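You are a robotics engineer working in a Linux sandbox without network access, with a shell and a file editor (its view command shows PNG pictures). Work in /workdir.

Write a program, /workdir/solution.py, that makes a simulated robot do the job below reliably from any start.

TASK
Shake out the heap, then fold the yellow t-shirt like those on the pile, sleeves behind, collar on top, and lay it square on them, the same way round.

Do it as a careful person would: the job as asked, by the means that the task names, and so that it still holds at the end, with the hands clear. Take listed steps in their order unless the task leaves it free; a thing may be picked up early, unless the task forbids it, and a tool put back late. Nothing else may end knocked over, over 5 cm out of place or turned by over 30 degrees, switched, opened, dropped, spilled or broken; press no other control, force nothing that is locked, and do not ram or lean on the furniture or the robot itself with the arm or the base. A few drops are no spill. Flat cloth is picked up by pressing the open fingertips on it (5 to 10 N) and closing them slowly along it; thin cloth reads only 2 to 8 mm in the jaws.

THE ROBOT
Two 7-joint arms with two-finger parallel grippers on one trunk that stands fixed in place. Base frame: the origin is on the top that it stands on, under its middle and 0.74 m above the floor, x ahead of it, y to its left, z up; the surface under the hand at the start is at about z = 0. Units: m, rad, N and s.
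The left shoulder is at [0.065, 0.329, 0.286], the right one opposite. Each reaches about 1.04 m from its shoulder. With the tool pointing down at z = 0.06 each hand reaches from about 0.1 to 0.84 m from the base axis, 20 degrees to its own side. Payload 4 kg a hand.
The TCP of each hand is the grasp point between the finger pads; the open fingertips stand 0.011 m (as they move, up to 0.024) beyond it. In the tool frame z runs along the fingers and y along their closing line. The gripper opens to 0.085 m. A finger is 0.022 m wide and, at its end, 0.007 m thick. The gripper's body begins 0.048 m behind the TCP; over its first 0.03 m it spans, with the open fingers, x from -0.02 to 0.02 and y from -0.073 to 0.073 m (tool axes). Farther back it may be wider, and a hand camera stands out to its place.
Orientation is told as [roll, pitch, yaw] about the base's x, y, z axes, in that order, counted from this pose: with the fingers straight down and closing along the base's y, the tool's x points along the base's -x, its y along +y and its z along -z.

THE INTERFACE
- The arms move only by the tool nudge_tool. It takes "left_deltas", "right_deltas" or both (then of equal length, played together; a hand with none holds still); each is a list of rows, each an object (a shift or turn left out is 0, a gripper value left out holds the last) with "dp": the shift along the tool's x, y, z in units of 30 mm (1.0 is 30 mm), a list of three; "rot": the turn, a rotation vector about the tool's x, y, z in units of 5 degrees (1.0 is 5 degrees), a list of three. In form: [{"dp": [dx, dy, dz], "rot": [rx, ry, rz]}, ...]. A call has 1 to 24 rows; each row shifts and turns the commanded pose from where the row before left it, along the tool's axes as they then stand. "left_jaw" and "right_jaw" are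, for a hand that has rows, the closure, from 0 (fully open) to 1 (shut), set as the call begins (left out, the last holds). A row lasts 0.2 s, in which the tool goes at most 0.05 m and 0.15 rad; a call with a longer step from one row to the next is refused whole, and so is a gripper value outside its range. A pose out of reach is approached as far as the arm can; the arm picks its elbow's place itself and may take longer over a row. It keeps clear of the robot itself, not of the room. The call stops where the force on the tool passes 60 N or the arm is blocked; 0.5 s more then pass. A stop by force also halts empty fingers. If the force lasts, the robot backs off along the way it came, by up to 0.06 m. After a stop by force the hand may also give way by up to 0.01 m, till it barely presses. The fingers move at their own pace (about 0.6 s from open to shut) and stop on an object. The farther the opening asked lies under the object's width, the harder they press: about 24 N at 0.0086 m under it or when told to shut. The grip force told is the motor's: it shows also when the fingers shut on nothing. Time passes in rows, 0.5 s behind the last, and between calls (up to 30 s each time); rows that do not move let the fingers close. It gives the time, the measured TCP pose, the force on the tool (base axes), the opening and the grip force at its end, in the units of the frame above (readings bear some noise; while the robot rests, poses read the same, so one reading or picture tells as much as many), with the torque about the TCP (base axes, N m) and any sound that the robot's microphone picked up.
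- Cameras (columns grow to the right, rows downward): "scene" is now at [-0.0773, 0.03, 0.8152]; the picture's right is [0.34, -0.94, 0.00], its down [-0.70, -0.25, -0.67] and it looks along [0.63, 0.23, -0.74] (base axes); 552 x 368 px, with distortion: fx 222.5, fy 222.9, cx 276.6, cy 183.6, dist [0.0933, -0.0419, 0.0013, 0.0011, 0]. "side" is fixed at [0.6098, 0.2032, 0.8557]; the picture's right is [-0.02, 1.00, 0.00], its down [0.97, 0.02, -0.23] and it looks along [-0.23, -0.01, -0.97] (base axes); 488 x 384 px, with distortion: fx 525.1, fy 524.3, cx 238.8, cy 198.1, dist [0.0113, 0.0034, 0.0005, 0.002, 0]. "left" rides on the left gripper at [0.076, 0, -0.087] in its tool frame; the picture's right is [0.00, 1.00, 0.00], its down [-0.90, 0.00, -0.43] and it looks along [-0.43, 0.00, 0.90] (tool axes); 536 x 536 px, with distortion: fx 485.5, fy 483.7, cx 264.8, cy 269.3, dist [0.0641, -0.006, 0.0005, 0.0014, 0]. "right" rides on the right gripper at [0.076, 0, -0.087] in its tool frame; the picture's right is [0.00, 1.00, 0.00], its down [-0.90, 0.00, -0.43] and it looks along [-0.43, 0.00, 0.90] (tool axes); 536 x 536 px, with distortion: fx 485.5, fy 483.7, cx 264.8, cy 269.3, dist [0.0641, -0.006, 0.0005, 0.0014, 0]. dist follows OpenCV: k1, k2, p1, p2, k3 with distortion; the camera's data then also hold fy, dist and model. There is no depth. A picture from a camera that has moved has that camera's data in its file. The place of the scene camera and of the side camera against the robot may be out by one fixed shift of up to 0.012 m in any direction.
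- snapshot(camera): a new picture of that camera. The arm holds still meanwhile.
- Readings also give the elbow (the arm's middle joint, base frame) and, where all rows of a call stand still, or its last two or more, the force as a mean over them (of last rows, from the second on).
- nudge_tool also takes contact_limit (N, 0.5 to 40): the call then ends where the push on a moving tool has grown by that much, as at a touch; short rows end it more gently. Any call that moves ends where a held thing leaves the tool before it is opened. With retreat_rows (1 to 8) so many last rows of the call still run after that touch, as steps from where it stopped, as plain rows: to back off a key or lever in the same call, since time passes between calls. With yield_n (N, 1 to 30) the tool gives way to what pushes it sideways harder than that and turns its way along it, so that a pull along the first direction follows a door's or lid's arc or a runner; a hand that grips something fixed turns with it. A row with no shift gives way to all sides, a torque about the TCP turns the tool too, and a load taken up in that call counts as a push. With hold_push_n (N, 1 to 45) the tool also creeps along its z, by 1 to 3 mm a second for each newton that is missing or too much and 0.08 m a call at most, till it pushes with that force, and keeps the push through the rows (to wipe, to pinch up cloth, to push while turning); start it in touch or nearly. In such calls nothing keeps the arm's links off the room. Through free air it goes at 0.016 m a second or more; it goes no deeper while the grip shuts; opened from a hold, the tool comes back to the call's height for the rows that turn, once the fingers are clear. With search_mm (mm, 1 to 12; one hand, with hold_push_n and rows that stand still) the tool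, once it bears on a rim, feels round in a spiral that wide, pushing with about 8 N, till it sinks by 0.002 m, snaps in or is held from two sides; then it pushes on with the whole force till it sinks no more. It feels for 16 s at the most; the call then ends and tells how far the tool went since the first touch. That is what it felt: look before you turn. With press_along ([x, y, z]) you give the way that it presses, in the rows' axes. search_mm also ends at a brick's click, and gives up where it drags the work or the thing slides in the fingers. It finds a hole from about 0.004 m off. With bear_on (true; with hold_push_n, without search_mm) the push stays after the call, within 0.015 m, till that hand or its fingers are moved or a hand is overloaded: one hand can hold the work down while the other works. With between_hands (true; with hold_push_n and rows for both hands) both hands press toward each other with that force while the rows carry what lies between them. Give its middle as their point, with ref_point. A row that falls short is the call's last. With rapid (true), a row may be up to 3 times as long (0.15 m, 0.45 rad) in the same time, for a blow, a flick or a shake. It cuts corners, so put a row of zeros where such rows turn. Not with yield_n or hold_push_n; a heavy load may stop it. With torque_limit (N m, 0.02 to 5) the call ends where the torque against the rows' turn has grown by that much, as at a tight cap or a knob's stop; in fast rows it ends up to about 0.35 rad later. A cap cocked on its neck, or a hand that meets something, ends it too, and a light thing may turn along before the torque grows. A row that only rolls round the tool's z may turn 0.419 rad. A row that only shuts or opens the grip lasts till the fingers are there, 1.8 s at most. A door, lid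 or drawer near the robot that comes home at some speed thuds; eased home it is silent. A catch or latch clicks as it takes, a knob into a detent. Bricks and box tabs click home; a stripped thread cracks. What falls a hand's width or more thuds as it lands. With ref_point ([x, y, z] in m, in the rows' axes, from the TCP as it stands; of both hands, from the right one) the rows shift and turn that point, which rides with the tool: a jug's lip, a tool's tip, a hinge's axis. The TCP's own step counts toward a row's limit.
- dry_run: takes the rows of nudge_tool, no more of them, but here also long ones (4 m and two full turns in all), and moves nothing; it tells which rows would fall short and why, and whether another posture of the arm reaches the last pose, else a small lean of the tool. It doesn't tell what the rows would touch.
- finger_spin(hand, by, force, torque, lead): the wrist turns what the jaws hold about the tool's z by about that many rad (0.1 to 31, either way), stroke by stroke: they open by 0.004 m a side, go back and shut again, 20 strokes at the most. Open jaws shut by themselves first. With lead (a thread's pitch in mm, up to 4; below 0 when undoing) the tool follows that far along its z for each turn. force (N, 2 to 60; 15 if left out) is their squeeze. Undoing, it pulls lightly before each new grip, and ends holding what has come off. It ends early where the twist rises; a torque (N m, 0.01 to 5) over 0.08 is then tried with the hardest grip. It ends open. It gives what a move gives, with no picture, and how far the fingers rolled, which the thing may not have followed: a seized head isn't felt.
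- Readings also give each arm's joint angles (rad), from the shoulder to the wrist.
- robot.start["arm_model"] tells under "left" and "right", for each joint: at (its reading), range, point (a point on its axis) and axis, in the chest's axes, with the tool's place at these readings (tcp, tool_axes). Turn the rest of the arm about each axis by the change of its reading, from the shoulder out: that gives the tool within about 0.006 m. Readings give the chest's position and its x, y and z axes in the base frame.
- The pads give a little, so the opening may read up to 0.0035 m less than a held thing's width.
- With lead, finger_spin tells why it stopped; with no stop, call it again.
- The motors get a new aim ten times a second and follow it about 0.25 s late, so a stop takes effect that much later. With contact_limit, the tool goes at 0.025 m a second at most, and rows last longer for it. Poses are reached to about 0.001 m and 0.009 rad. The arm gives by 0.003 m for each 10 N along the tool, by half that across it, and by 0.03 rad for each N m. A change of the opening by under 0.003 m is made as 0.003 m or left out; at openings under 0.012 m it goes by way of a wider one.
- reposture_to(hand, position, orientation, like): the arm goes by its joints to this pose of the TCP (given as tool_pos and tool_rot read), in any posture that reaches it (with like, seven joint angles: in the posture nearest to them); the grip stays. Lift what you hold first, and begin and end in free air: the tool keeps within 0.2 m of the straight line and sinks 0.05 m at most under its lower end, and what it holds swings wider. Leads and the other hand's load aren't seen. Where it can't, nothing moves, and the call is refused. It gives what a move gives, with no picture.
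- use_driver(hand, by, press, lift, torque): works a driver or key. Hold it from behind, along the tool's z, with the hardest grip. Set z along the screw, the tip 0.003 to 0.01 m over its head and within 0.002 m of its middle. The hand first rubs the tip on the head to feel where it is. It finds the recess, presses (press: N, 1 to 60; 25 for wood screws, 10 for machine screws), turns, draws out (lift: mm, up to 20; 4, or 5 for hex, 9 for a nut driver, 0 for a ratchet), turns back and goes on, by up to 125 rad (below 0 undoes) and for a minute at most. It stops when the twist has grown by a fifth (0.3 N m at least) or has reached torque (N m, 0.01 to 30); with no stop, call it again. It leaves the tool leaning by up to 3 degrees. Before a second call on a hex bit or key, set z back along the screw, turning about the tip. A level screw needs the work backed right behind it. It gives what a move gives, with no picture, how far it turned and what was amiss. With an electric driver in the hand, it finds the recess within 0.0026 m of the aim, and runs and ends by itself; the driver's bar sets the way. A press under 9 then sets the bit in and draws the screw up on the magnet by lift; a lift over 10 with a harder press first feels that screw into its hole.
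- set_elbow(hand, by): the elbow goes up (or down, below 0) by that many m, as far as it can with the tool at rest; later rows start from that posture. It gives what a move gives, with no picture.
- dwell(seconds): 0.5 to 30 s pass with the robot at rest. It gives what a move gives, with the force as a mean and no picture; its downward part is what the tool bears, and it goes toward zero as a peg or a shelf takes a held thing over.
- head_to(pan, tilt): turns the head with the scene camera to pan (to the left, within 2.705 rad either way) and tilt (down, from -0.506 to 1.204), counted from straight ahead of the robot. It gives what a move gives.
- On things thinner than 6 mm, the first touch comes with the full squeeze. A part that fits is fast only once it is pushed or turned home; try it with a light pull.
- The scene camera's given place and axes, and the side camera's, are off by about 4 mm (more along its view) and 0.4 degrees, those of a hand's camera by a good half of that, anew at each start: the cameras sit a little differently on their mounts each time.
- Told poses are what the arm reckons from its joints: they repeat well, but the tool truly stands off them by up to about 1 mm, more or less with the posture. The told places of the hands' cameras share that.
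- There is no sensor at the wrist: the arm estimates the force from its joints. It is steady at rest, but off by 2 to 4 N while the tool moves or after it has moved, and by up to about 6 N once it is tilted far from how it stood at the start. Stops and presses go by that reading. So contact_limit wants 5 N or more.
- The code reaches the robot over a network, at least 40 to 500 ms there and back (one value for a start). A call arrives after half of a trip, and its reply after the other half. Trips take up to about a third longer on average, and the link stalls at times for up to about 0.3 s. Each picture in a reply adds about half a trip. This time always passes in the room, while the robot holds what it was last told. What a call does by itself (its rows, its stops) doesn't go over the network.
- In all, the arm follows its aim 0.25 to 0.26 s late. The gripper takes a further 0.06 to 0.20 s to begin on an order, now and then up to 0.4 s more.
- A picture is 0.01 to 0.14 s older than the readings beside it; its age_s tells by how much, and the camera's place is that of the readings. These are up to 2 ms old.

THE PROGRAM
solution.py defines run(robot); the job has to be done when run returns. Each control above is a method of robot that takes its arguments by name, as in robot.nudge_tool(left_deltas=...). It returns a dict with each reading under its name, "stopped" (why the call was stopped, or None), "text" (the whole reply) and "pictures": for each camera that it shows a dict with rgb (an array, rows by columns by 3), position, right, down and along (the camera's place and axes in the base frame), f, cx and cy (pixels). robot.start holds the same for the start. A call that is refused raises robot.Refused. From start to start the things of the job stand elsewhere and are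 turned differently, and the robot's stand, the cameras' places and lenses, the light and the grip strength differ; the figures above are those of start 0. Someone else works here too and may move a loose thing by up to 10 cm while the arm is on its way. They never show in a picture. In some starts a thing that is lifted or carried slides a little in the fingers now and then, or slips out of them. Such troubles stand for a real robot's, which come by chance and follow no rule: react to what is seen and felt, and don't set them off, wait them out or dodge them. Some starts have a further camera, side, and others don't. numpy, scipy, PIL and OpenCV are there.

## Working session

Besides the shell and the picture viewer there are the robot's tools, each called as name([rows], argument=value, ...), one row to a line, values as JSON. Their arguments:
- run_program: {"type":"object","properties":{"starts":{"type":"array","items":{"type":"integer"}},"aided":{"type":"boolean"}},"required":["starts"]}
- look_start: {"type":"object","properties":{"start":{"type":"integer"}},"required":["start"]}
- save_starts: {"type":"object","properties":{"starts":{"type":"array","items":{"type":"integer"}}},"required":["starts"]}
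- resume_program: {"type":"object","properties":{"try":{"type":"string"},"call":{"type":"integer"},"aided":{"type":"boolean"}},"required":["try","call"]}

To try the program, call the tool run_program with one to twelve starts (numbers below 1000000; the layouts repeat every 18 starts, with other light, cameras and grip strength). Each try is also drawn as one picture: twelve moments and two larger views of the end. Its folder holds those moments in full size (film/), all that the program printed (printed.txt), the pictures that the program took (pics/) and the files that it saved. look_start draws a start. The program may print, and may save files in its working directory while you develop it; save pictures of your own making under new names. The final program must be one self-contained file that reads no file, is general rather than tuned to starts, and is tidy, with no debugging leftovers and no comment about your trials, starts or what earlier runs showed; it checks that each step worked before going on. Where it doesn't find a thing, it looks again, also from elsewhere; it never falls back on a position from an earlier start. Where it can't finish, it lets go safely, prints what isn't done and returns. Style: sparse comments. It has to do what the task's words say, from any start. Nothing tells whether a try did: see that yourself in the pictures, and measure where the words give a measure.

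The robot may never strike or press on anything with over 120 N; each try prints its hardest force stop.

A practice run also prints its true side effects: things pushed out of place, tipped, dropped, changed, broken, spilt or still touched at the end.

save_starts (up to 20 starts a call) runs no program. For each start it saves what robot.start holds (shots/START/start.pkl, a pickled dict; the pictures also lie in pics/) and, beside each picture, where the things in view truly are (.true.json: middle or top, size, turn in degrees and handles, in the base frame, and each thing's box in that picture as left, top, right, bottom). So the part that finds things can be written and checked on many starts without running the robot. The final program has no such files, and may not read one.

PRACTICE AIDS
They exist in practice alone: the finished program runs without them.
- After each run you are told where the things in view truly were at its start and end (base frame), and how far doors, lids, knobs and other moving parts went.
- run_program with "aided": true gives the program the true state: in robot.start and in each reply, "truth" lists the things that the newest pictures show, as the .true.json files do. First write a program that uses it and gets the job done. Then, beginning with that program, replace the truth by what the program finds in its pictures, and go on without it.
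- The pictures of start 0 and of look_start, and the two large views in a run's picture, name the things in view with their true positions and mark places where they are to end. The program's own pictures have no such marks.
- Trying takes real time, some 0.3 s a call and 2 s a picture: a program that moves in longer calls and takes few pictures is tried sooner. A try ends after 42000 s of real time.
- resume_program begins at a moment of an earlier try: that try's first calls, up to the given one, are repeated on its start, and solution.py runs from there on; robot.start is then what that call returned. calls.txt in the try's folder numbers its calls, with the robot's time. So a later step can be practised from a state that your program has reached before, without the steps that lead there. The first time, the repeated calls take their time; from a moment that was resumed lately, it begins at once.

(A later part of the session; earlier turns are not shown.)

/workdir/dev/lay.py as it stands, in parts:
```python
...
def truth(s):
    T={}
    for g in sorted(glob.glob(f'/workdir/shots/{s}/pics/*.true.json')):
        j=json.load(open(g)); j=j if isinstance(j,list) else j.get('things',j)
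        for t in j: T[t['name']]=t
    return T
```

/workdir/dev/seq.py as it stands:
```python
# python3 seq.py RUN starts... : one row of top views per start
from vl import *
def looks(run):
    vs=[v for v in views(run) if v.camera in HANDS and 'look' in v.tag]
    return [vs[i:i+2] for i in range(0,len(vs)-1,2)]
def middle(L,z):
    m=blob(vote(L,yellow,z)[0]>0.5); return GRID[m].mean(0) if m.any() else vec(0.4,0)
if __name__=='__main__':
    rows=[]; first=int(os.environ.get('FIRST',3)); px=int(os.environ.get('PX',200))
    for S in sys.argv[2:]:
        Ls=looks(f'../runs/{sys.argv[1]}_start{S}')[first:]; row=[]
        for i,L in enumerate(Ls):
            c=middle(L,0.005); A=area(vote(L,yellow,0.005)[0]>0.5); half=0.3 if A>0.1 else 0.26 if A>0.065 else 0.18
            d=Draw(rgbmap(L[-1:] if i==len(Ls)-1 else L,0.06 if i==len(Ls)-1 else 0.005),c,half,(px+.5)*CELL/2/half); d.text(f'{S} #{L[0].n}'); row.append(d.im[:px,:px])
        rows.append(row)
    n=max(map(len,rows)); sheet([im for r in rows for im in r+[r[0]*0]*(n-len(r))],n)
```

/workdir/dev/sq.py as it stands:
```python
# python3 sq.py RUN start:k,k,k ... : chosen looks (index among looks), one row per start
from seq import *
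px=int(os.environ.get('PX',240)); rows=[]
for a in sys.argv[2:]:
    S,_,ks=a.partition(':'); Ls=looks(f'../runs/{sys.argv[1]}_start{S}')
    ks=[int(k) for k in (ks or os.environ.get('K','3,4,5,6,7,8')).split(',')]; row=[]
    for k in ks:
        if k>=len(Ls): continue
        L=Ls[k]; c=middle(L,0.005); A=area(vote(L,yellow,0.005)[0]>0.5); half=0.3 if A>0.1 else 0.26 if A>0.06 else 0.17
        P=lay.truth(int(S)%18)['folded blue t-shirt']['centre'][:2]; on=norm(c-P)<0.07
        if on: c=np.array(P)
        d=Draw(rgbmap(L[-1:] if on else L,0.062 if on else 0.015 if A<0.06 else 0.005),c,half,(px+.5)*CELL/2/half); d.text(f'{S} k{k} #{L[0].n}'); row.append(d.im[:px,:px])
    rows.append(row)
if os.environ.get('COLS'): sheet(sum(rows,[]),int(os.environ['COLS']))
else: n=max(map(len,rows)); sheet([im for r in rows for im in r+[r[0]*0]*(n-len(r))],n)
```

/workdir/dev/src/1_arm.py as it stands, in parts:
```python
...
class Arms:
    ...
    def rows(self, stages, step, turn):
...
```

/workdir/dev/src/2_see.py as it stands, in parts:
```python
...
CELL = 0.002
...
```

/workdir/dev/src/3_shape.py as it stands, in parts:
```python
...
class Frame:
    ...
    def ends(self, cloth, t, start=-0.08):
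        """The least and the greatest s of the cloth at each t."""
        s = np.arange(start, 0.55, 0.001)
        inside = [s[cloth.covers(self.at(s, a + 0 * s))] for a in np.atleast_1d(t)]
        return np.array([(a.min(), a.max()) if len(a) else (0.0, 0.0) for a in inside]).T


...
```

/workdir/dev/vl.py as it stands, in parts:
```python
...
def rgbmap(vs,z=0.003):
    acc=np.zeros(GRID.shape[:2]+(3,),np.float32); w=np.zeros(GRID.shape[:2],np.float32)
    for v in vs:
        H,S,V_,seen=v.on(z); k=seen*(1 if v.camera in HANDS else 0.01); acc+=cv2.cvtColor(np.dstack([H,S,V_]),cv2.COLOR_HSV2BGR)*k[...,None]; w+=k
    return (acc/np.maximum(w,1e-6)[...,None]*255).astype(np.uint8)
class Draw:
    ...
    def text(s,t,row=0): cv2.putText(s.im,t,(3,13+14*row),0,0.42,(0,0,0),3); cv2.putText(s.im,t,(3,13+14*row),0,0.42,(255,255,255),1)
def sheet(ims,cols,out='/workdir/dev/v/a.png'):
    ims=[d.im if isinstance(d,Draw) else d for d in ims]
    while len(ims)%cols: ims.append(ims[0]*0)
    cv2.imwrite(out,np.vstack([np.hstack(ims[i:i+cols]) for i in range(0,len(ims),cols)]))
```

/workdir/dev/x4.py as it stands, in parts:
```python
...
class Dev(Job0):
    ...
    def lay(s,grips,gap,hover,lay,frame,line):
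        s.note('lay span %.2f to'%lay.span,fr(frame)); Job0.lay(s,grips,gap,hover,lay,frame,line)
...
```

run_program(starts=[270,288,284,302,282,300,274,283,273,278,286,287], aided=true)

```text
start 270: the program ran to its end; ended at 219 s after 116 calls; force stops 0; side effects: none; picture: runs/013_start270/film.png
truly, at the start (base frame, m): yellow t-shirt middle [0.596, 0.236, 0.032], its own corners (two of the hem, then the upper outer ends) [[0.518, 0.221, 0.001], [0.588, 0.239, 0.001], [0.659, 0.146, 0.001], [0.53, 0.305, 0.001]], the middle of its top edge [0.682, 0.226, 0.005], 21% lying open; folded blue t-shirt middle [0.349, -0.026, 0.041], turned -63.0 degrees; purple towel middle [0.598, 0.523, 0.016], its own corners [[0.53, 0.397, 0.001], [0.693, 0.419, 0.012], [0.653, 0.626, 0.001], [0.509, 0.628, 0.001]], 29% lying open; folded red t-shirt middle [0.352, -0.033, 0.02], turned -65.0 degrees; washing board middle [0.351, -0.028, 0.005], turned -64.0 degrees
truly, at the end (base frame, m): yellow t-shirt middle [0.342, -0.032, 0.065], its own corners (two of the hem, then the upper outer ends) [[0.397, 0.045, 0.067], [0.413, -0.028, 0.061], [0.385, -0.071, 0.069], [0.345, 0.032, 0.062]], the middle of its top edge [0.437, 0.024, 0.053], 29% lying open; purple towel middle [0.598, 0.523, 0.016], its own corners [[0.532, 0.388, 0.001], [0.693, 0.419, 0.012], [0.653, 0.626, 0.001], [0.509, 0.628, 0.001]], 29% lying open

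start 288: the program ran to its end; ended at 246 s after 113 calls; force stops 0; side effects: none; picture: runs/013_start288/film.png
truly, at the start (base frame, m): yellow t-shirt middle [0.596, 0.236, 0.032], its own corners (two of the hem, then the upper outer ends) [[0.518, 0.221, 0.001], [0.588, 0.239, 0.001], [0.659, 0.146, 0.001], [0.53, 0.305, 0.001]], the middle of its top edge [0.682, 0.226, 0.005], 21% lying open; folded blue t-shirt middle [0.349, -0.026, 0.041], turned -63.0 degrees; folded red t-shirt middle [0.352, -0.033, 0.02], turned -65.0 degrees; washing board middle [0.351, -0.028, 0.005], turned -64.0 degrees
truly, at the end (base frame, m): yellow t-shirt middle [0.345, -0.028, 0.065], its own corners (two of the hem, then the upper outer ends) [[0.385, 0.06, 0.074], [0.422, -0.044, 0.072], [0.355, -0.002, 0.061], [0.276, 0.01, 0.057]], the middle of its top edge [0.419, 0.022, 0.053], 28% lying open; purple towel middle [0.598, 0.522, 0.015], its own corners [[0.569, 0.385, 0.001], [0.694, 0.419, 0.011], [0.653, 0.626, 0.001], [0.507, 0.629, 0.001]], 30% lying open

start 284: the program ran to its end; ended at 327 s after 154 calls; force stops 0; side effects: none; picture: runs/013_start284/film.png
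truly, at the start (base frame, m): yellow t-shirt middle [0.479, 0.248, 0.032], its own corners (two of the hem, then the upper outer ends) [[0.402, 0.228, 0.001], [0.472, 0.25, 0.001], [0.546, 0.16, 0.001], [0.411, 0.313, 0.001]], the middle of its top edge [0.566, 0.241, 0.005], 20% lying open; folded blue t-shirt middle [0.223, -0.025, 0.041], turned -87.0 degrees; folded red t-shirt middle [0.228, -0.027, 0.02], turned -88.0 degrees; washing board middle [0.224, -0.027, 0.005], turned -87.0 degrees; purple towel middle [0.498, 0.523, 0.016], its own corners [[0.43, 0.397, 0.001], [0.593, 0.419, 0.012], [0.553, 0.626, 0.001], [0.409, 0.628, 0.001]], 29% lying open
truly, at the end (base frame, m): yellow t-shirt middle [0.349, 0.271, 0.011], its own corners (two of the hem, then the upper outer ends) [[0.476, 0.399, 0.002], [0.502, 0.301, 0.002], [0.281, 0.1, 0.005], [0.429, 0.337, 0.026]], the middle of its top edge [0.281, 0.155, 0.041], 58% lying open

start 302: the program ran to its end; ended at 244 s after 115 calls; force stops 0; side effects: none; picture: runs/013_start302/film.png
truly, at the start (base frame, m): yellow t-shirt middle [0.479, 0.248, 0.032], its own corners (two of the hem, then the upper outer ends) [[0.402, 0.228, 0.001], [0.472, 0.25, 0.001], [0.546, 0.16, 0.001], [0.411, 0.313, 0.001]], the middle of its top edge [0.566, 0.241, 0.005], 20% lying open; folded blue t-shirt middle [0.223, -0.025, 0.041], turned -87.0 degrees; folded red t-shirt middle [0.228, -0.027, 0.02], turned -88.0 degrees; washing board middle [0.224, -0.027, 0.005], turned -87.0 degrees; purple towel middle [0.498, 0.523, 0.016], its own corners [[0.43, 0.397, 0.001], [0.593, 0.419, 0.012], [0.553, 0.626, 0.001], [0.409, 0.628, 0.001]], 29% lying open
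truly, at the end (base frame, m): yellow t-shirt middle [0.232, -0.024, 0.066], its own corners (two of the hem, then the upper outer ends) [[0.321, 0.012, 0.066], [0.302, -0.064, 0.069], [0.237, -0.055, 0.072], [0.251, 0.011, 0.063]], the middle of its top edge [0.322, -0.041, 0.054], 26% lying open; purple towel middle [0.495, 0.521, 0.015], its own corners [[0.354, 0.392, 0.001], [0.62, 0.435, 0.007], [0.553, 0.626, 0.001], [0.409, 0.628, 0.001]], 36% lying open

start 282: the program ran to its end; ended at 238 s after 115 calls; force stops 0; side effects: none; picture: runs/013_start282/film.png
truly, at the start (base frame, m): yellow t-shirt middle [0.619, 0.149, 0.032], its own corners (two of the hem, then the upper outer ends) [[0.54, 0.148, 0.001], [0.613, 0.153, 0.001], [0.664, 0.048, 0.001], [0.568, 0.229, 0.001]], the middle of its top edge [0.702, 0.122, 0.005], 21% lying open; folded blue t-shirt middle [0.325, -0.081, 0.041], turned -109.0 degrees; folded red t-shirt middle [0.324, -0.085, 0.02], turned -111.0 degrees; washing board middle [0.325, -0.083, 0.005], turned -110.0 degrees; purple towel middle [0.598, 0.423, 0.016], its own corners [[0.53, 0.297, 0.001], [0.693, 0.319, 0.012], [0.653, 0.526, 0.001], [0.509, 0.528, 0.001]], 29% lying open
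truly, at the end (base frame, m): yellow t-shirt middle [0.321, -0.088, 0.065], its own corners (two of the hem, then the upper outer ends) [[0.399, -0.067, 0.067], [0.382, -0.129, 0.063], [0.322, -0.145, 0.067], [0.354, -0.05, 0.066]], the middle of its top edge [0.424, -0.104, 0.053], 28% lying open; purple towel middle [0.598, 0.422, 0.015], its own corners [[0.534, 0.265, 0.001], [0.696, 0.32, 0.011], [0.653, 0.526, 0.001], [0.508, 0.528, 0.001]], 31% lying open
truly, parts that move: noodle machine crank turns from 0 (shut) to 360 (open) degrees: 0 at the start, 0 to 0 on the way, 0 at the end

start 300: the program ran to its end; ended at 208 s after 112 calls; force stops 0; side effects: none; picture: runs/013_start300/film.png
truly, at the start (base frame, m): yellow t-shirt middle [0.619, 0.149, 0.032], its own corners (two of the hem, then the upper outer ends) [[0.54, 0.149, 0.001], [0.613, 0.153, 0.001], [0.664, 0.048, 0.001], [0.568, 0.229, 0.001]], the middle of its top edge [0.702, 0.122, 0.005], 21% lying open; folded blue t-shirt middle [0.325, -0.081, 0.041], turned -109.0 degrees; folded red t-shirt middle [0.324, -0.085, 0.02], turned -111.0 degrees; washing board middle [0.325, -0.083, 0.005], turned -110.0 degrees; purple towel middle [0.598, 0.424, 0.016], its own corners [[0.53, 0.297, 0.001], [0.693, 0.319, 0.012], [0.653, 0.526, 0.001], [0.509, 0.528, 0.001]], 29% lying open
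truly, at the end (base frame, m): yellow t-shirt middle [0.321, -0.081, 0.066], its own corners (two of the hem, then the upper outer ends) [[0.393, -0.082, 0.058], [0.364, -0.143, 0.071], [0.338, -0.155, 0.061], [0.352, -0.019, 0.06]], the middle of its top edge [0.408, -0.121, 0.053], 26% lying open; purple towel middle [0.598, 0.423, 0.016], its own corners [[0.533, 0.287, 0.001], [0.693, 0.319, 0.012], [0.653, 0.526, 0.001], [0.509, 0.528, 0.001]], 29% lying open

start 274: the program ran to its end; ended at 292 s after 140 calls; force stops 0; side effects: none; picture: runs/013_start274/film.png
truly, at the start (base frame, m): yellow t-shirt middle [0.593, 0.155, 0.032], its own corners (two of the hem, then the upper outer ends) [[0.515, 0.143, 0.001], [0.586, 0.158, 0.001], [0.652, 0.062, 0.001], [0.53, 0.226, 0.001]], the middle of its top edge [0.679, 0.141, 0.005], 21% lying open; folded blue t-shirt middle [0.332, -0.181, 0.041], turned -64.0 degrees; folded red t-shirt middle [0.335, -0.188, 0.02], turned -66.0 degrees; washing board middle [0.333, -0.183, 0.005], turned -65.0 degrees; purple towel middle [0.598, 0.423, 0.016], its own corners [[0.53, 0.297, 0.001], [0.693, 0.319, 0.012], [0.653, 0.526, 0.001], [0.509, 0.528, 0.001]], 29% lying open
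truly, at the end (base frame, m): yellow t-shirt middle [0.333, -0.202, 0.07], its own corners (two of the hem, then the upper outer ends) [[0.338, -0.285, 0.049], [0.405, -0.176, 0.058], [0.397, -0.23, 0.068], [0.322, -0.146, 0.064]], the middle of its top edge [0.432, -0.149, 0.053], 27% lying open; purple towel middle [0.598, 0.423, 0.016], its own corners [[0.521, 0.291, 0.001], [0.693, 0.319, 0.012], [0.653, 0.526, 0.001], [0.509, 0.528, 0.001]], 29% lying open; folded blue t-shirt middle [0.332, -0.181, 0.041], turned -64.0 degrees; folded red t-shirt middle [0.335, -0.188, 0.02], turned -66.0 degrees; washing board middle [0.333, -0.183, 0.005], turned -65.0 degrees

start 283: the program ran to its end; ended at 234 s after 104 calls; force stops 0; side effects: none; picture: runs/013_start283/film.png
truly, at the start (base frame, m): yellow t-shirt middle [0.584, 0.171, 0.032], its own corners (two of the hem, then the upper outer ends) [[0.505, 0.177, 0.001], [0.578, 0.175, 0.001], [0.62, 0.066, 0.001], [0.54, 0.254, 0.001]], the middle of its top edge [0.664, 0.137, 0.005], 21% lying open; folded blue t-shirt middle [0.357, -0.164, 0.041], turned -59.0 degrees; folded red t-shirt middle [0.36, -0.172, 0.02], turned -61.0 degrees; washing board middle [0.358, -0.167, 0.005], turned -60.0 degrees; purple towel middle [0.598, 0.423, 0.016], its own corners [[0.53, 0.297, 0.001], [0.693, 0.319, 0.012], [0.653, 0.526, 0.001], [0.509, 0.528, 0.001]], 29% lying open
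truly, at the end (base frame, m): yellow t-shirt middle [0.347, -0.17, 0.065], its own corners (two of the hem, then the upper outer ends) [[0.403, -0.113, 0.069], [0.424, -0.153, 0.061], [0.381, -0.184, 0.067], [0.311, -0.114, 0.067]], the middle of its top edge [0.431, -0.097, 0.053], 28% lying open; purple towel middle [0.598, 0.423, 0.016], its own corners [[0.52, 0.291, 0.001], [0.693, 0.319, 0.012], [0.653, 0.526, 0.001], [0.509, 0.528, 0.001]], 29% lying open; folded blue t-shirt middle [0.357, -0.164, 0.041], turned -59.0 degrees; folded red t-shirt middle [0.36, -0.172, 0.02], turned -61.0 degrees; washing board middle [0.358, -0.167, 0.005], turned -60.0 degrees

start 273: the program ran to its end; ended at 206 s after 105 calls; force stops 0; side effects: none; picture: runs/013_start273/film.png
truly, at the start (base frame, m): yellow t-shirt middle [0.502, 0.165, 0.032], its own corners (two of the hem, then the upper outer ends) [[0.423, 0.171, 0.001], [0.496, 0.169, 0.001], [0.538, 0.06, 0.001], [0.459, 0.249, 0.001]], the middle of its top edge [0.582, 0.13, 0.005], 20% lying open; folded blue t-shirt middle [0.254, -0.148, 0.041], turned -88.0 degrees; folded red t-shirt middle [0.257, -0.152, 0.02], turned -90.0 degrees; washing board middle [0.254, -0.15, 0.005], turned -89.0 degrees; purple towel middle [0.498, 0.423, 0.016], its own corners [[0.43, 0.297, 0.001], [0.593, 0.319, 0.012], [0.553, 0.526, 0.001], [0.409, 0.528, 0.001]], 29% lying open
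truly, at the end (base frame, m): yellow t-shirt middle [0.247, -0.149, 0.065], its own corners (two of the hem, then the upper outer ends) [[0.315, -0.131, 0.076], [0.321, -0.168, 0.063], [0.272, -0.178, 0.068], [0.267, -0.077, 0.06]], the middle of its top edge [0.342, -0.143, 0.054], 27% lying open; purple towel middle [0.496, 0.423, 0.015], its own corners [[0.375, 0.286, 0.001], [0.6, 0.321, 0.011], [0.553, 0.526, 0.001], [0.409, 0.528, 0.001]], 33% lying open

start 278: the program ran to its end; ended at 229 s after 100 calls; force stops 0; side effects: none; picture: runs/013_start278/film.png
truly, at the start (base frame, m): yellow t-shirt middle [0.568, -0.01, 0.032], its own corners (two of the hem, then the upper outer ends) [[0.489, -0.001, 0.001], [0.561, -0.006, 0.001], [0.599, -0.116, 0.001], [0.526, 0.075, 0.001]], the middle of its top edge [0.646, -0.047, 0.005], 21% lying open; purple towel middle [0.598, 0.273, 0.016], its own corners [[0.53, 0.147, 0.001], [0.693, 0.169, 0.012], [0.653, 0.376, 0.001], [0.509, 0.378, 0.001]], 29% lying open; folded blue t-shirt middle [0.35, -0.243, 0.041], turned -68.0 degrees; folded red t-shirt middle [0.354, -0.248, 0.02], turned -69.0 degrees; washing board middle [0.352, -0.245, 0.005], turned -68.0 degrees
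truly, at the end (base frame, m): yellow t-shirt middle [0.338, -0.266, 0.071], its own corners (two of the hem, then the upper outer ends) [[0.382, -0.327, 0.057], [0.422, -0.235, 0.068], [0.393, -0.273, 0.063], [0.331, -0.191, 0.052]], the middle of its top edge [0.439, -0.224, 0.053], 25% lying open; noodle machine crank middle [0.424, 0.794, 0.187], turned to 0.0 degrees (shut 0.0, open 360.0); folded blue t-shirt middle [0.35, -0.243, 0.041], turned -68.0 degrees; folded red t-shirt middle [0.354, -0.248, 0.02], turned -69.0 degrees; washing board middle [0.352, -0.245, 0.005], turned -68.0 degrees; purple towel middle [0.598, 0.272, 0.015], its own corners [[0.539, 0.119, 0.001], [0.695, 0.17, 0.011], [0.653, 0.376, 0.001], [0.508, 0.378, 0.001]], 30% lying open
truly, parts that move: noodle machine crank turns from 0 (shut) to 360 (open) degrees: 0 at the start, 0 to 0 on the way, 0 at the end

start 286: the program ran to its end; ended at 323 s after 155 calls; force stops 0; side effects: none; picture: runs/013_start286/film.png
truly, at the start (base frame, m): yellow t-shirt middle [0.616, -0.087, 0.032], its own corners (two of the hem, then the upper outer ends) [[0.537, -0.095, 0.001], [0.609, -0.084, 0.001], [0.669, -0.183, 0.001], [0.557, -0.012, 0.001]], the middle of its top edge [0.7, -0.106, 0.005], 20% lying open; folded blue t-shirt middle [0.362, -0.233, 0.041], turned -109.0 degrees; folded red t-shirt middle [0.361, -0.238, 0.02], turned -110.0 degrees; washing board middle [0.362, -0.235, 0.005], turned -109.0 degrees
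truly, at the end (base frame, m): yellow t-shirt middle [0.342, -0.222, 0.068], its own corners (two of the hem, then the upper outer ends) [[0.41, -0.128, 0.031], [0.396, -0.303, 0.055], [0.348, -0.272, 0.07], [0.377, -0.223, 0.055]], the middle of its top edge [0.457, -0.271, 0.053], 29% lying open; folded blue t-shirt middle [0.361, -0.233, 0.041], turned -108.0 degrees
truly, parts that move: noodle machine crank turns from 0 (shut) to 360 (open) degrees: 0 at the start, 0 to 0 on the way, 0 at the end

start 287: the program ran to its end; ended at 332 s after 124 calls; force stops 0; side effects: none; picture: runs/013_start287/film.png
truly, at the start (base frame, m): yellow t-shirt middle [0.545, -0.063, 0.032], its own corners (two of the hem, then the upper outer ends) [[0.468, -0.081, 0.001], [0.538, -0.061, 0.001], [0.61, -0.153, 0.001], [0.479, 0.004, 0.001]], the middle of its top edge [0.632, -0.073, 0.005], 20% lying open; folded blue t-shirt middle [0.363, -0.31, 0.041], turned -112.0 degrees; folded red t-shirt middle [0.361, -0.312, 0.02], turned -113.0 degrees; washing board middle [0.362, -0.312, 0.005], turned -113.0 degrees; purple towel middle [0.598, 0.223, 0.016], its own corners [[0.53, 0.097, 0.001], [0.693, 0.119, 0.012], [0.653, 0.326, 0.001], [0.509, 0.328, 0.001]], 29% lying open
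truly, at the end (base frame, m): yellow t-shirt middle [0.319, -0.302, 0.066], its own corners (two of the hem, then the upper outer ends) [[0.399, -0.292, 0.065], [0.38, -0.348, 0.066], [0.356, -0.372, 0.061], [0.367, -0.258, 0.06]], the middle of its top edge [0.423, -0.324, 0.053], 28% lying open; noodle machine crank middle [0.424, 0.744, 0.187], turned to 0.0 degrees (shut 0.0, open 360.0); folded blue t-shirt middle [0.341, -0.296, 0.041], turned -106.0 degrees; folded red t-shirt middle [0.368, -0.318, 0.02], turned -115.0 degrees; washing board middle [0.363, -0.313, 0.005], turned -113.0 degrees
truly, parts that move: noodle machine crank turns from 0 (shut) to 360 (open) degrees: 0 at the start, 0 to 0 on the way, 0 at the end
The yellow t-shirt is not folded and laid on the pile: the folded shirt is not square on the pile.
```

```bash
cd /workdir/dev; for s in 270 288 284 302 282 300 274 283 273 278 286 287; do echo "== $s"; grep "^#" ../runs/013_start$s/log.txt | grep -v -E "^# (cloth|pile)" | sed 's/  */ /g' | cut -c3-170; done
```

```text
== 270
lay span 0.40 to [0.46 0.39] 0.0
lay span 0.28 to [0.63 0.2 ] -20.0
fold_in 1 0.094 {'left': 0.343}
frame [0.631 0.203] -20.0 sides [158 144 127 110 98 94 90 90 91 85] [160 160 159 163 163 163 173 188 187 176] ends [0 0 1] [426 421 420]
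fold_in 1 0.094 {'left': 0.036}
frame [0.631 0.202] -20.3 sides [ 96 96 100 98 96 94 90 90 90 88] [161 159 161 163 163 163 175 188 188 177] ends [ 0 -1 -5] [428 422 423]
fold_in -1 0.092 {'right': 0.021, 'left': 0.354}
frame [0.636 0.206] -19.1 sides [94 95 98 97 95 94 93 92 92 92] [94 95 96 95 96 95 94 93 92 91] ends [-2 0 -3] [431 426 426]
packet [0.5622 0.2324] -17.9 size 0.229 0.189 fill 0.93 motif 29 beyond 
packet [ 0.3516 -0.0308] 28.4 size 0.233 0.203 fill 0.89 motif 30 beyond [[4, 10], [10, 9], [3, 16], [9, 3]]
DONE
== 288
lay span 0.40 to [0.46 0.38] 0.0
lay span 0.28 to [0.65 0.2 ] -20.0
fold_in 1 0.094 {'left': 0.021}
frame [0.657 0.192] -23.6 sides [ 99 104 108 117 128 143 189 195 184 125] [162 160 161 162 164 166 205 228 208 160] ends [ 9 10 -1] [419 412 413]
fold_in 1 0.094 {'left': 0.305}
frame [0.656 0.192] -23.7 sides [101 104 107 105 103 100 97 96 94 89] [161 158 160 161 163 165 206 229 208 159] ends [8 8 0] [419 411 412]
fold_in -1 0.095 {'right': 0.021, 'left': 0.31}
frame [0.662 0.199] -21.7 sides [ 95 98 104 101 100 99 98 97 96 93] [98 97 98 98 97 98 97 97 97 95] ends [1 8 4] [420 414 416]
packet [0.5794 0.2401] -21.5 size 0.221 0.216 fill 0.85 motif 35 beyond 
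packet [ 0.35 -0.02] 28.9 size 0.205 0.211 fill 0.90 motif 34 beyond [[-8, 18], [1, 6], [-17, 14], [-8, 9]]
DONE
== 284
lay span 0.40 to [0.53 0.19] -20.0
lay span 0.28 to [0.58 0.18] -20.0
fold_in 1 0.094 {'left': 0.351}
frame [0.581 0.18 ] -18.9 sides [157 141 125 109 102 99 98 97 98 95] [161 163 159 160 161 160 172 185 191 173] ends [ 0 -2 0] [429 424 423]
fold_in 1 0.094 {'left': 0.039}
frame [0.581 0.179] -19.0 sides [107 106 107 106 103 100 98 97 96 95] [161 164 161 160 161 160 169 185 190 175] ends [-1 -3 -2] [430 425 424]
fold_in -1 0.096 {'left': 0.021, 'right': 0.354}
frame [0.582 0.177] -19.1 sides [111 108 109 108 104 101 100 99 98 96] [ 95 98 102 101 100 99 98 99 98 97] ends [ 0 -3 -3] [431 426 426]
packet [0.5167 0.201 ] -16.0 size 0.233 0.216 fill 0.87 motif 36 beyond 
packet [ 0.2194 -0.0247] 3.2 size 0.236 0.210 fill 0.89 motif 32 beyond [[7, 15], [6, 13], [10, 12], [9, 16]]
TROUBLE Trouble('the folded shirt is not like those on the pile')
lay span 0.12 to [0.58 0.21] -10.0
missed a pinch came up empty
lay span 0.40 to [0.53 0.18] -20.0
TROUBLE Trouble('the shirt would not lie flat')
== 302
lay span 0.40 to [0.53 0.2 ] -20.0
lay span 0.28 to [0.56 0.19] -20.0
fold_in 1 0.094 {'left': 0.021}
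frame [0.565 0.18 ] -25.7 sides [ 95 94 96 97 111 128 184 180 181 126] [161 158 160 161 163 165 195 225 211 165] ends [ 4 5 -1] [423 416 413]
fold_in 1 0.094 {'left': 0.325}
frame [0.565 0.181] -25.6 sides [ 92 95 97 98 100 101 97 91 90 93] [162 159 160 161 163 164 194 225 211 164] ends [ 4 5 -1] [425 416 409]
fold_in -1 0.094 {'left': 0.021, 'right': 0.322}
frame [0.573 0.185] -24.4 sides [87 88 90 94 97 98 94 91 91 92] [101 94 93 94 95 93 94 92 93 91] ends [-4 7 10] [433 421 415]
packet [0.4949 0.2242] -21.9 size 0.208 0.196 fill 0.89 motif 38 beyond 
packet [ 0.237 -0.024] 0.0 size 0.202 0.192 fill 0.91 motif 31 beyond [[12, -4], [1, 14], [-13, 2], [-25, 8]]
DONE
== 282
lay span 0.40 to [0.47 0.4 ] 0.0
lay span 0.28 to [0.61 0.1 ] -30.0
fold_in 1 0.094 {'left': 0.339}
frame [0.61 0.099] -30.2 sides [147 139 120 103 96 94 91 91 91 89] [161 161 160 162 162 162 204 210 197 168] ends [-2 -1 -1] [430 424 426]
fold_in 1 0.094 {'left': 0.039}
frame [0.611 0.097] -30.4 sides [ 94 96 100 98 98 95 92 92 92 91] [160 161 160 161 161 161 206 211 198 169] ends [-1 -2 -5] [431 426 427]
fold_in -1 0.093 {'right': 0.021, 'left': 0.343}
frame [0.615 0.101] -29.6 sides [91 91 95 94 94 93 91 91 91 89] [94 94 95 93 93 93 90 90 89 87] ends [-3 -2 -4] [431 427 428]
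packet [0.5463 0.1417] -30.5 size 0.232 0.187 fill 0.92 motif 33 beyond 
packet [ 0.3284 -0.0915] -10.4 size 0.223 0.190 fill 0.91 motif 33 beyond [[-5, 11], [23, -7], [-18, 25], [9, -21]]
DONE
== 300
lay span 0.40 to [0.46 0.3 ] 0.0
lay span 0.28 to [0.62 0.09] -30.0
fold_in 1 0.094 {'left': 0.342}
frame [0.621 0.082] -30.8 sides [159 144 127 108 101 95 93 90 89 84] [159 160 163 161 159 161 197 193 192 174] ends [0 0 2] [425 423 420]
fold_in 1 0.094 {'left': 0.041}
frame [0.622 0.079] -31.1 sides [95 96 97 97 94 94 93 89 88 86] [159 160 163 161 159 160 196 192 193 178] ends [ 0 -4 -5] [428 424 424]
fold_in -1 0.092 {'right': 0.021, 'left': 0.345}
frame [0.626 0.083] -30.1 sides [89 92 94 94 94 91 91 91 89 86] [92 92 93 93 93 90 90 90 90 88] ends [-1 -2 -6] [430 426 424]
packet [0.5633 0.1233] -30.3 size 0.227 0.184 fill 0.90 motif 34 beyond 
packet [ 0.3297 -0.0849] -18.4 size 0.215 0.185 fill 0.90 motif 34 beyond [[3, 1], [3, 2], [-3, 2], [-3, 1]]
DONE
== 274
lay span 0.40 to [0.62 0.09] -20.0
lay span 0.28 to [0.58 0.05] -30.0
fold_in 1 0.094 {'right': 0.021, 'left': 0.326}
frame [0.579 0.042] -30.2 sides [95 86 92 92 90 92 90 90 90 89] [161 158 161 161 163 164 194 196 194 169] ends [0 0 0] [426 423 421]
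fold_in -1 0.092 {'right': 0.021, 'left': 0.344}
frame [0.581 0.041] -29.7 sides [96 87 92 92 92 92 92 92 93 93] [89 90 92 94 94 93 93 91 91 88] ends [-7 0 1] [427 426 424]
packet [0.5013 0.0922] -30.9 size 0.214 0.187 fill 0.90 motif 33 beyond 
attempt missed a hand has not got all the layers
packet [0.4874 0.0999] -28.9 size 0.219 0.187 fill 0.90 motif 33 beyond 
attempt missed a hand has not got all the layers
packet [0.4675 0.1063] -30.0 size 0.221 0.188 fill 0.88 motif 34 beyond 
packet [ 0.3436 -0.1868] 33.8 size 0.234 0.187 fill 0.86 motif 45 beyond [[0, 6], [25, -6], [-11, 26], [14, -26]]
DONE
== 283
lay span 0.40 to [0.6 0.1] -20.0
lay span 0.28 to [0.6 0.06] -30.0
fold_in 1 0.094 {'right': 0.021, 'left': 0.354}
frame [0.606 0.054] -31.7 sides [84 86 91 93 91 90 87 88 87 84] [159 160 163 162 162 163 206 212 218 170] ends [-2 1 2] [430 423 420]
fold_in -1 0.090 {'right': 0.021, 'left': 0.318}
frame [0.609 0.056] -30.6 sides [82 84 90 92 92 91 90 91 90 88] [91 92 92 93 93 91 90 90 90 88] ends [-4 0 1] [430 425 426]
packet [0.5397 0.0986] -30.9 size 0.227 0.186 fill 0.91 motif 39 beyond 
packet [ 0.3559 -0.1665] 33.8 size 0.225 0.190 fill 0.92 motif 35 beyond [[-1, 8], [8, -3], [0, 7], [8, -2]]
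DONE
== 273
lay span 0.40 to [0.53 0.09] -20.0
lay span 0.28 to [0.54 0.04] -30.0
fold_in 1 0.094 {'right': 0.021, 'left': 0.339}
frame [0.541 0.029] -31.3 sides [74 78 84 88 89 89 90 91 93 96] [158 160 161 164 160 160 204 226 246 171] ends [0 0 3] [425 419 423]
fold_in -1 0.092 {'right': 0.021, 'left': 0.314}
frame [0.54 0.024] -32.2 sides [81 84 88 91 91 92 90 91 94 95] [84 88 91 91 92 92 92 92 93 93] ends [-4 0 3] [428 422 426]
packet [0.4731 0.068 ] -33.1 size 0.226 0.188 fill 0.90 motif 37 beyond 
packet [ 0.2554 -0.1496] 4.9 size 0.222 0.190 fill 0.90 motif 36 beyond [[-8, 9], [8, -3], [-9, 16], [7, -10]]
DONE
== 278
lay span 0.40 to [0.46 0.29] 0.0
lay span 0.28 to [ 0.64 -0.03] -20.0
fold_in 1 0.094 {'right': 0.021, 'left': 0.333}
frame [ 0.65 -0.041] -24.2 sides [74 80 86 88 90 89 89 88 90 92] [160 158 159 163 164 164 204 207 203 180] ends [2 1 9] [425 419 423]
fold_in -1 0.092 {'right': 0.021, 'left': 0.346}
frame [ 0.653 -0.044] -24.7 sides [78 83 84 88 89 88 88 87 89 90] [78 83 84 87 86 87 85 86 87 86] ends [-4 0 6] [429 422 423]
packet [ 0.5762 -0.008 ] -22.9 size 0.216 0.184 fill 0.89 motif 36 beyond 
packet [ 0.3505 -0.2547] 23.5 size 0.233 0.174 fill 0.86 motif 45 beyond [[2, -20], [1, 7], [13, 5], [12, -19]]
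DONE
== 286
lay span 0.40 to [0.47 0.29] 0.0
lay span 0.28 to [ 0.62 -0.02] -20.0
fold_in 1 0.094 {'right': 0.021, 'left': 0.325}
frame [ 0.626 -0.031] -27.0 sides [95 95 95 95 90 87 83 82 82 78] [160 160 160 163 163 163 208 215 202 169] ends [ 3 9 -5] [425 418 416]
fold_in -1 0.088 {'right': 0.021, 'left': 0.341}
frame [ 0.632 -0.027] -25.4 sides [87 90 91 90 88 85 84 85 83 82] [85 88 90 90 90 87 86 85 84 83] ends [-6 9 -2] [426 419 422]
missed a pinch came up empty
attempt missed a pinch came up empty
frame [ 0.638 -0.029] -25.2 sides [86 89 92 92 92 88 85 84 83 82] [86 89 91 92 90 87 86 85 84 81] ends [ 1 16 6] [414 418 410]
packet [0.5563 0.0099] -26.1 size 0.221 0.181 fill 0.90 motif 32 beyond 
attempt missed a hand has not got all the layers
packet [0.5339 0.0153] -27.0 size 0.216 0.180 fill 0.92 motif 33 beyond 
packet [ 0.3659 -0.2165] -16.1 size 0.240 0.203 fill 0.85 motif 40 beyond [[7, 29], [14, -11], [9, -2], [16, 20]]
TROUBLE Trouble('the folded shirt is not square on the pile')
lay span 0.12 to [ 0.29 -0.07] -90.0
missed a pinch came up empty
TROUBLE Trouble('the shirt would not lie flat')
== 287
lay span 0.40 to [ 0.61 -0.09] -20.0
lay span 0.28 to [ 0.61 -0.09] -20.0
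lay span 0.28 to [ 0.56 -0.08] -10.0
fold_in 1 0.094 {'right': 0.021, 'left': 0.341}
frame [ 0.566 -0.088] -11.7 sides [88 90 92 94 93 91 91 91 93 93] [160 158 161 161 163 163 167 198 202 176] ends [-2 -3 -3] [428 425 425]
fold_in -1 0.092 {'right': 0.021, 'left': 0.341}
frame [ 0.568 -0.085] -11.6 sides [85 87 89 89 89 89 87 87 89 91] [89 89 91 91 92 92 90 90 90 88] ends [-4 -2 -1] [430 425 425]
packet [ 0.498 -0.0692] -6.7 size 0.233 0.182 fill 0.87 motif 33 beyond 
packet [ 0.3314 -0.3066] -8.4 size 0.236 0.194 fill 0.90 motif 40 beyond [[-12, 5], [13, -1], [0, 30], [25, -26]]
TROUBLE Trouble('the folded shirt is not square on the pile')
```

```bash
cd /workdir/dev; PX=240 python3 sq.py 013 270:3,4,5,6,8,9 288:3,4,5,6,8,9 284:3,4,5,6,7,8 302:3,4,5,6,8,9 300:3,4,5,6,8,9
```

```text
(no output)
```

View /workdir/dev/v/a.png

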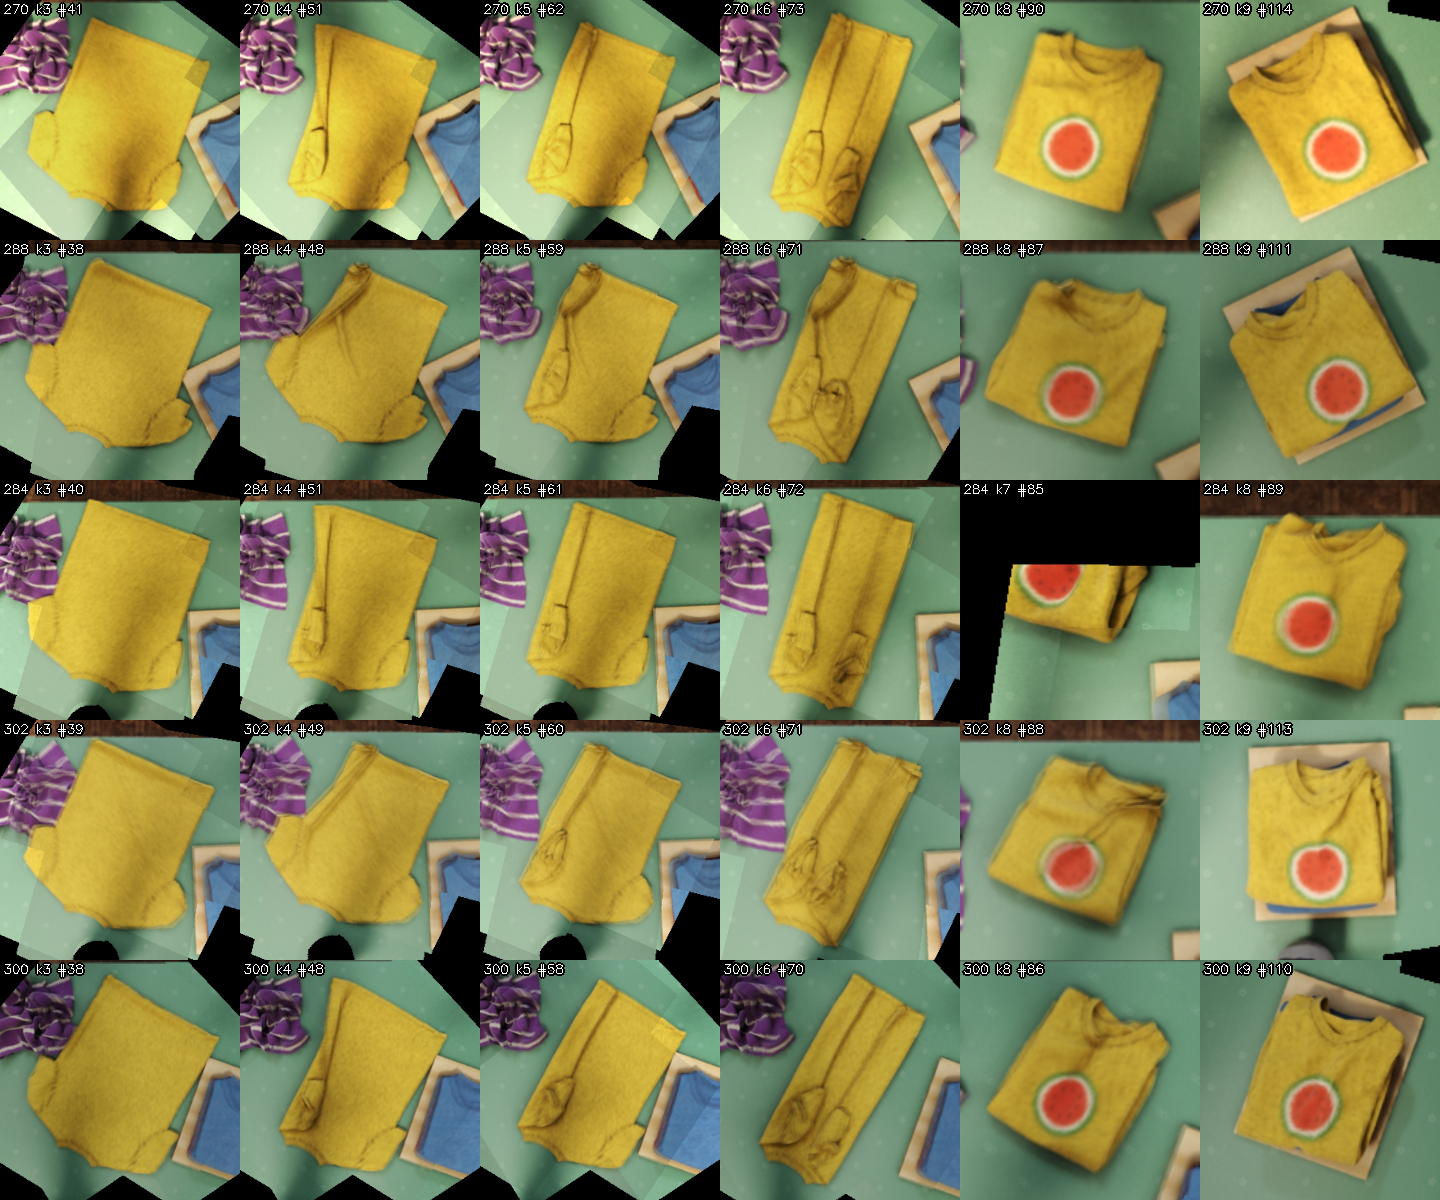

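```bash
cd /workdir/dev; cat > ends.py <<'E'
# python3 ends.py RUN starts: flat, strip, packet on table, final(s)
from seq import *
px=int(os.environ.get('PX',280)); rows=[]
for S in sys.argv[2:]:
    run=f'../runs/{sys.argv[1]}_start{S}'; Ls=looks(run); log=open(run+'/log.txt').read().split('\n')
    def at(pat):
        out=[]; n=0
        for l in log:
            m=re.match(r'(\d+) ',l)
            if m: n=int(m[1])
            if re.search(pat,l): out.append(n)
        return out
    def look(n): return [L for L in Ls if L[0].n<=n][-1]
    P=np.array(lay.truth(int(S)%18)['folded blue t-shirt']['centre'][:2]); row=[]
    picks=[(at('^# fold_in')[:1],0.3,0.005),(at('fold_across/pinch')[:1],0.26,0.005),(at('^# packet')[:1],0.17,0.015),(at(r'^# packet.*beyond \[')[:1],0.17,0.062)]
    for n,half,z in picks:
        if not n: row.append(np.zeros((px,px,3),np.uint8)); continue
        L=look(n[0])
        for V in ([L[:1],L[1:]] if z>0.05 else [L]):
            d=Draw(rgbmap(V,z),P if z>0.05 else middle(L,0.005),half,(px+.5)*CELL/2/half); d.text(f'{S} #{L[0].n}'); row.append(d.im[:px,:px])
    rows.append(row+[row[0]*0]*(5-len(row)))
sheet(sum(rows,[]),5)
E
PX=250 python3 ends.py 013 282 274 283 273 278 286 287
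```

```text
(no output)
```

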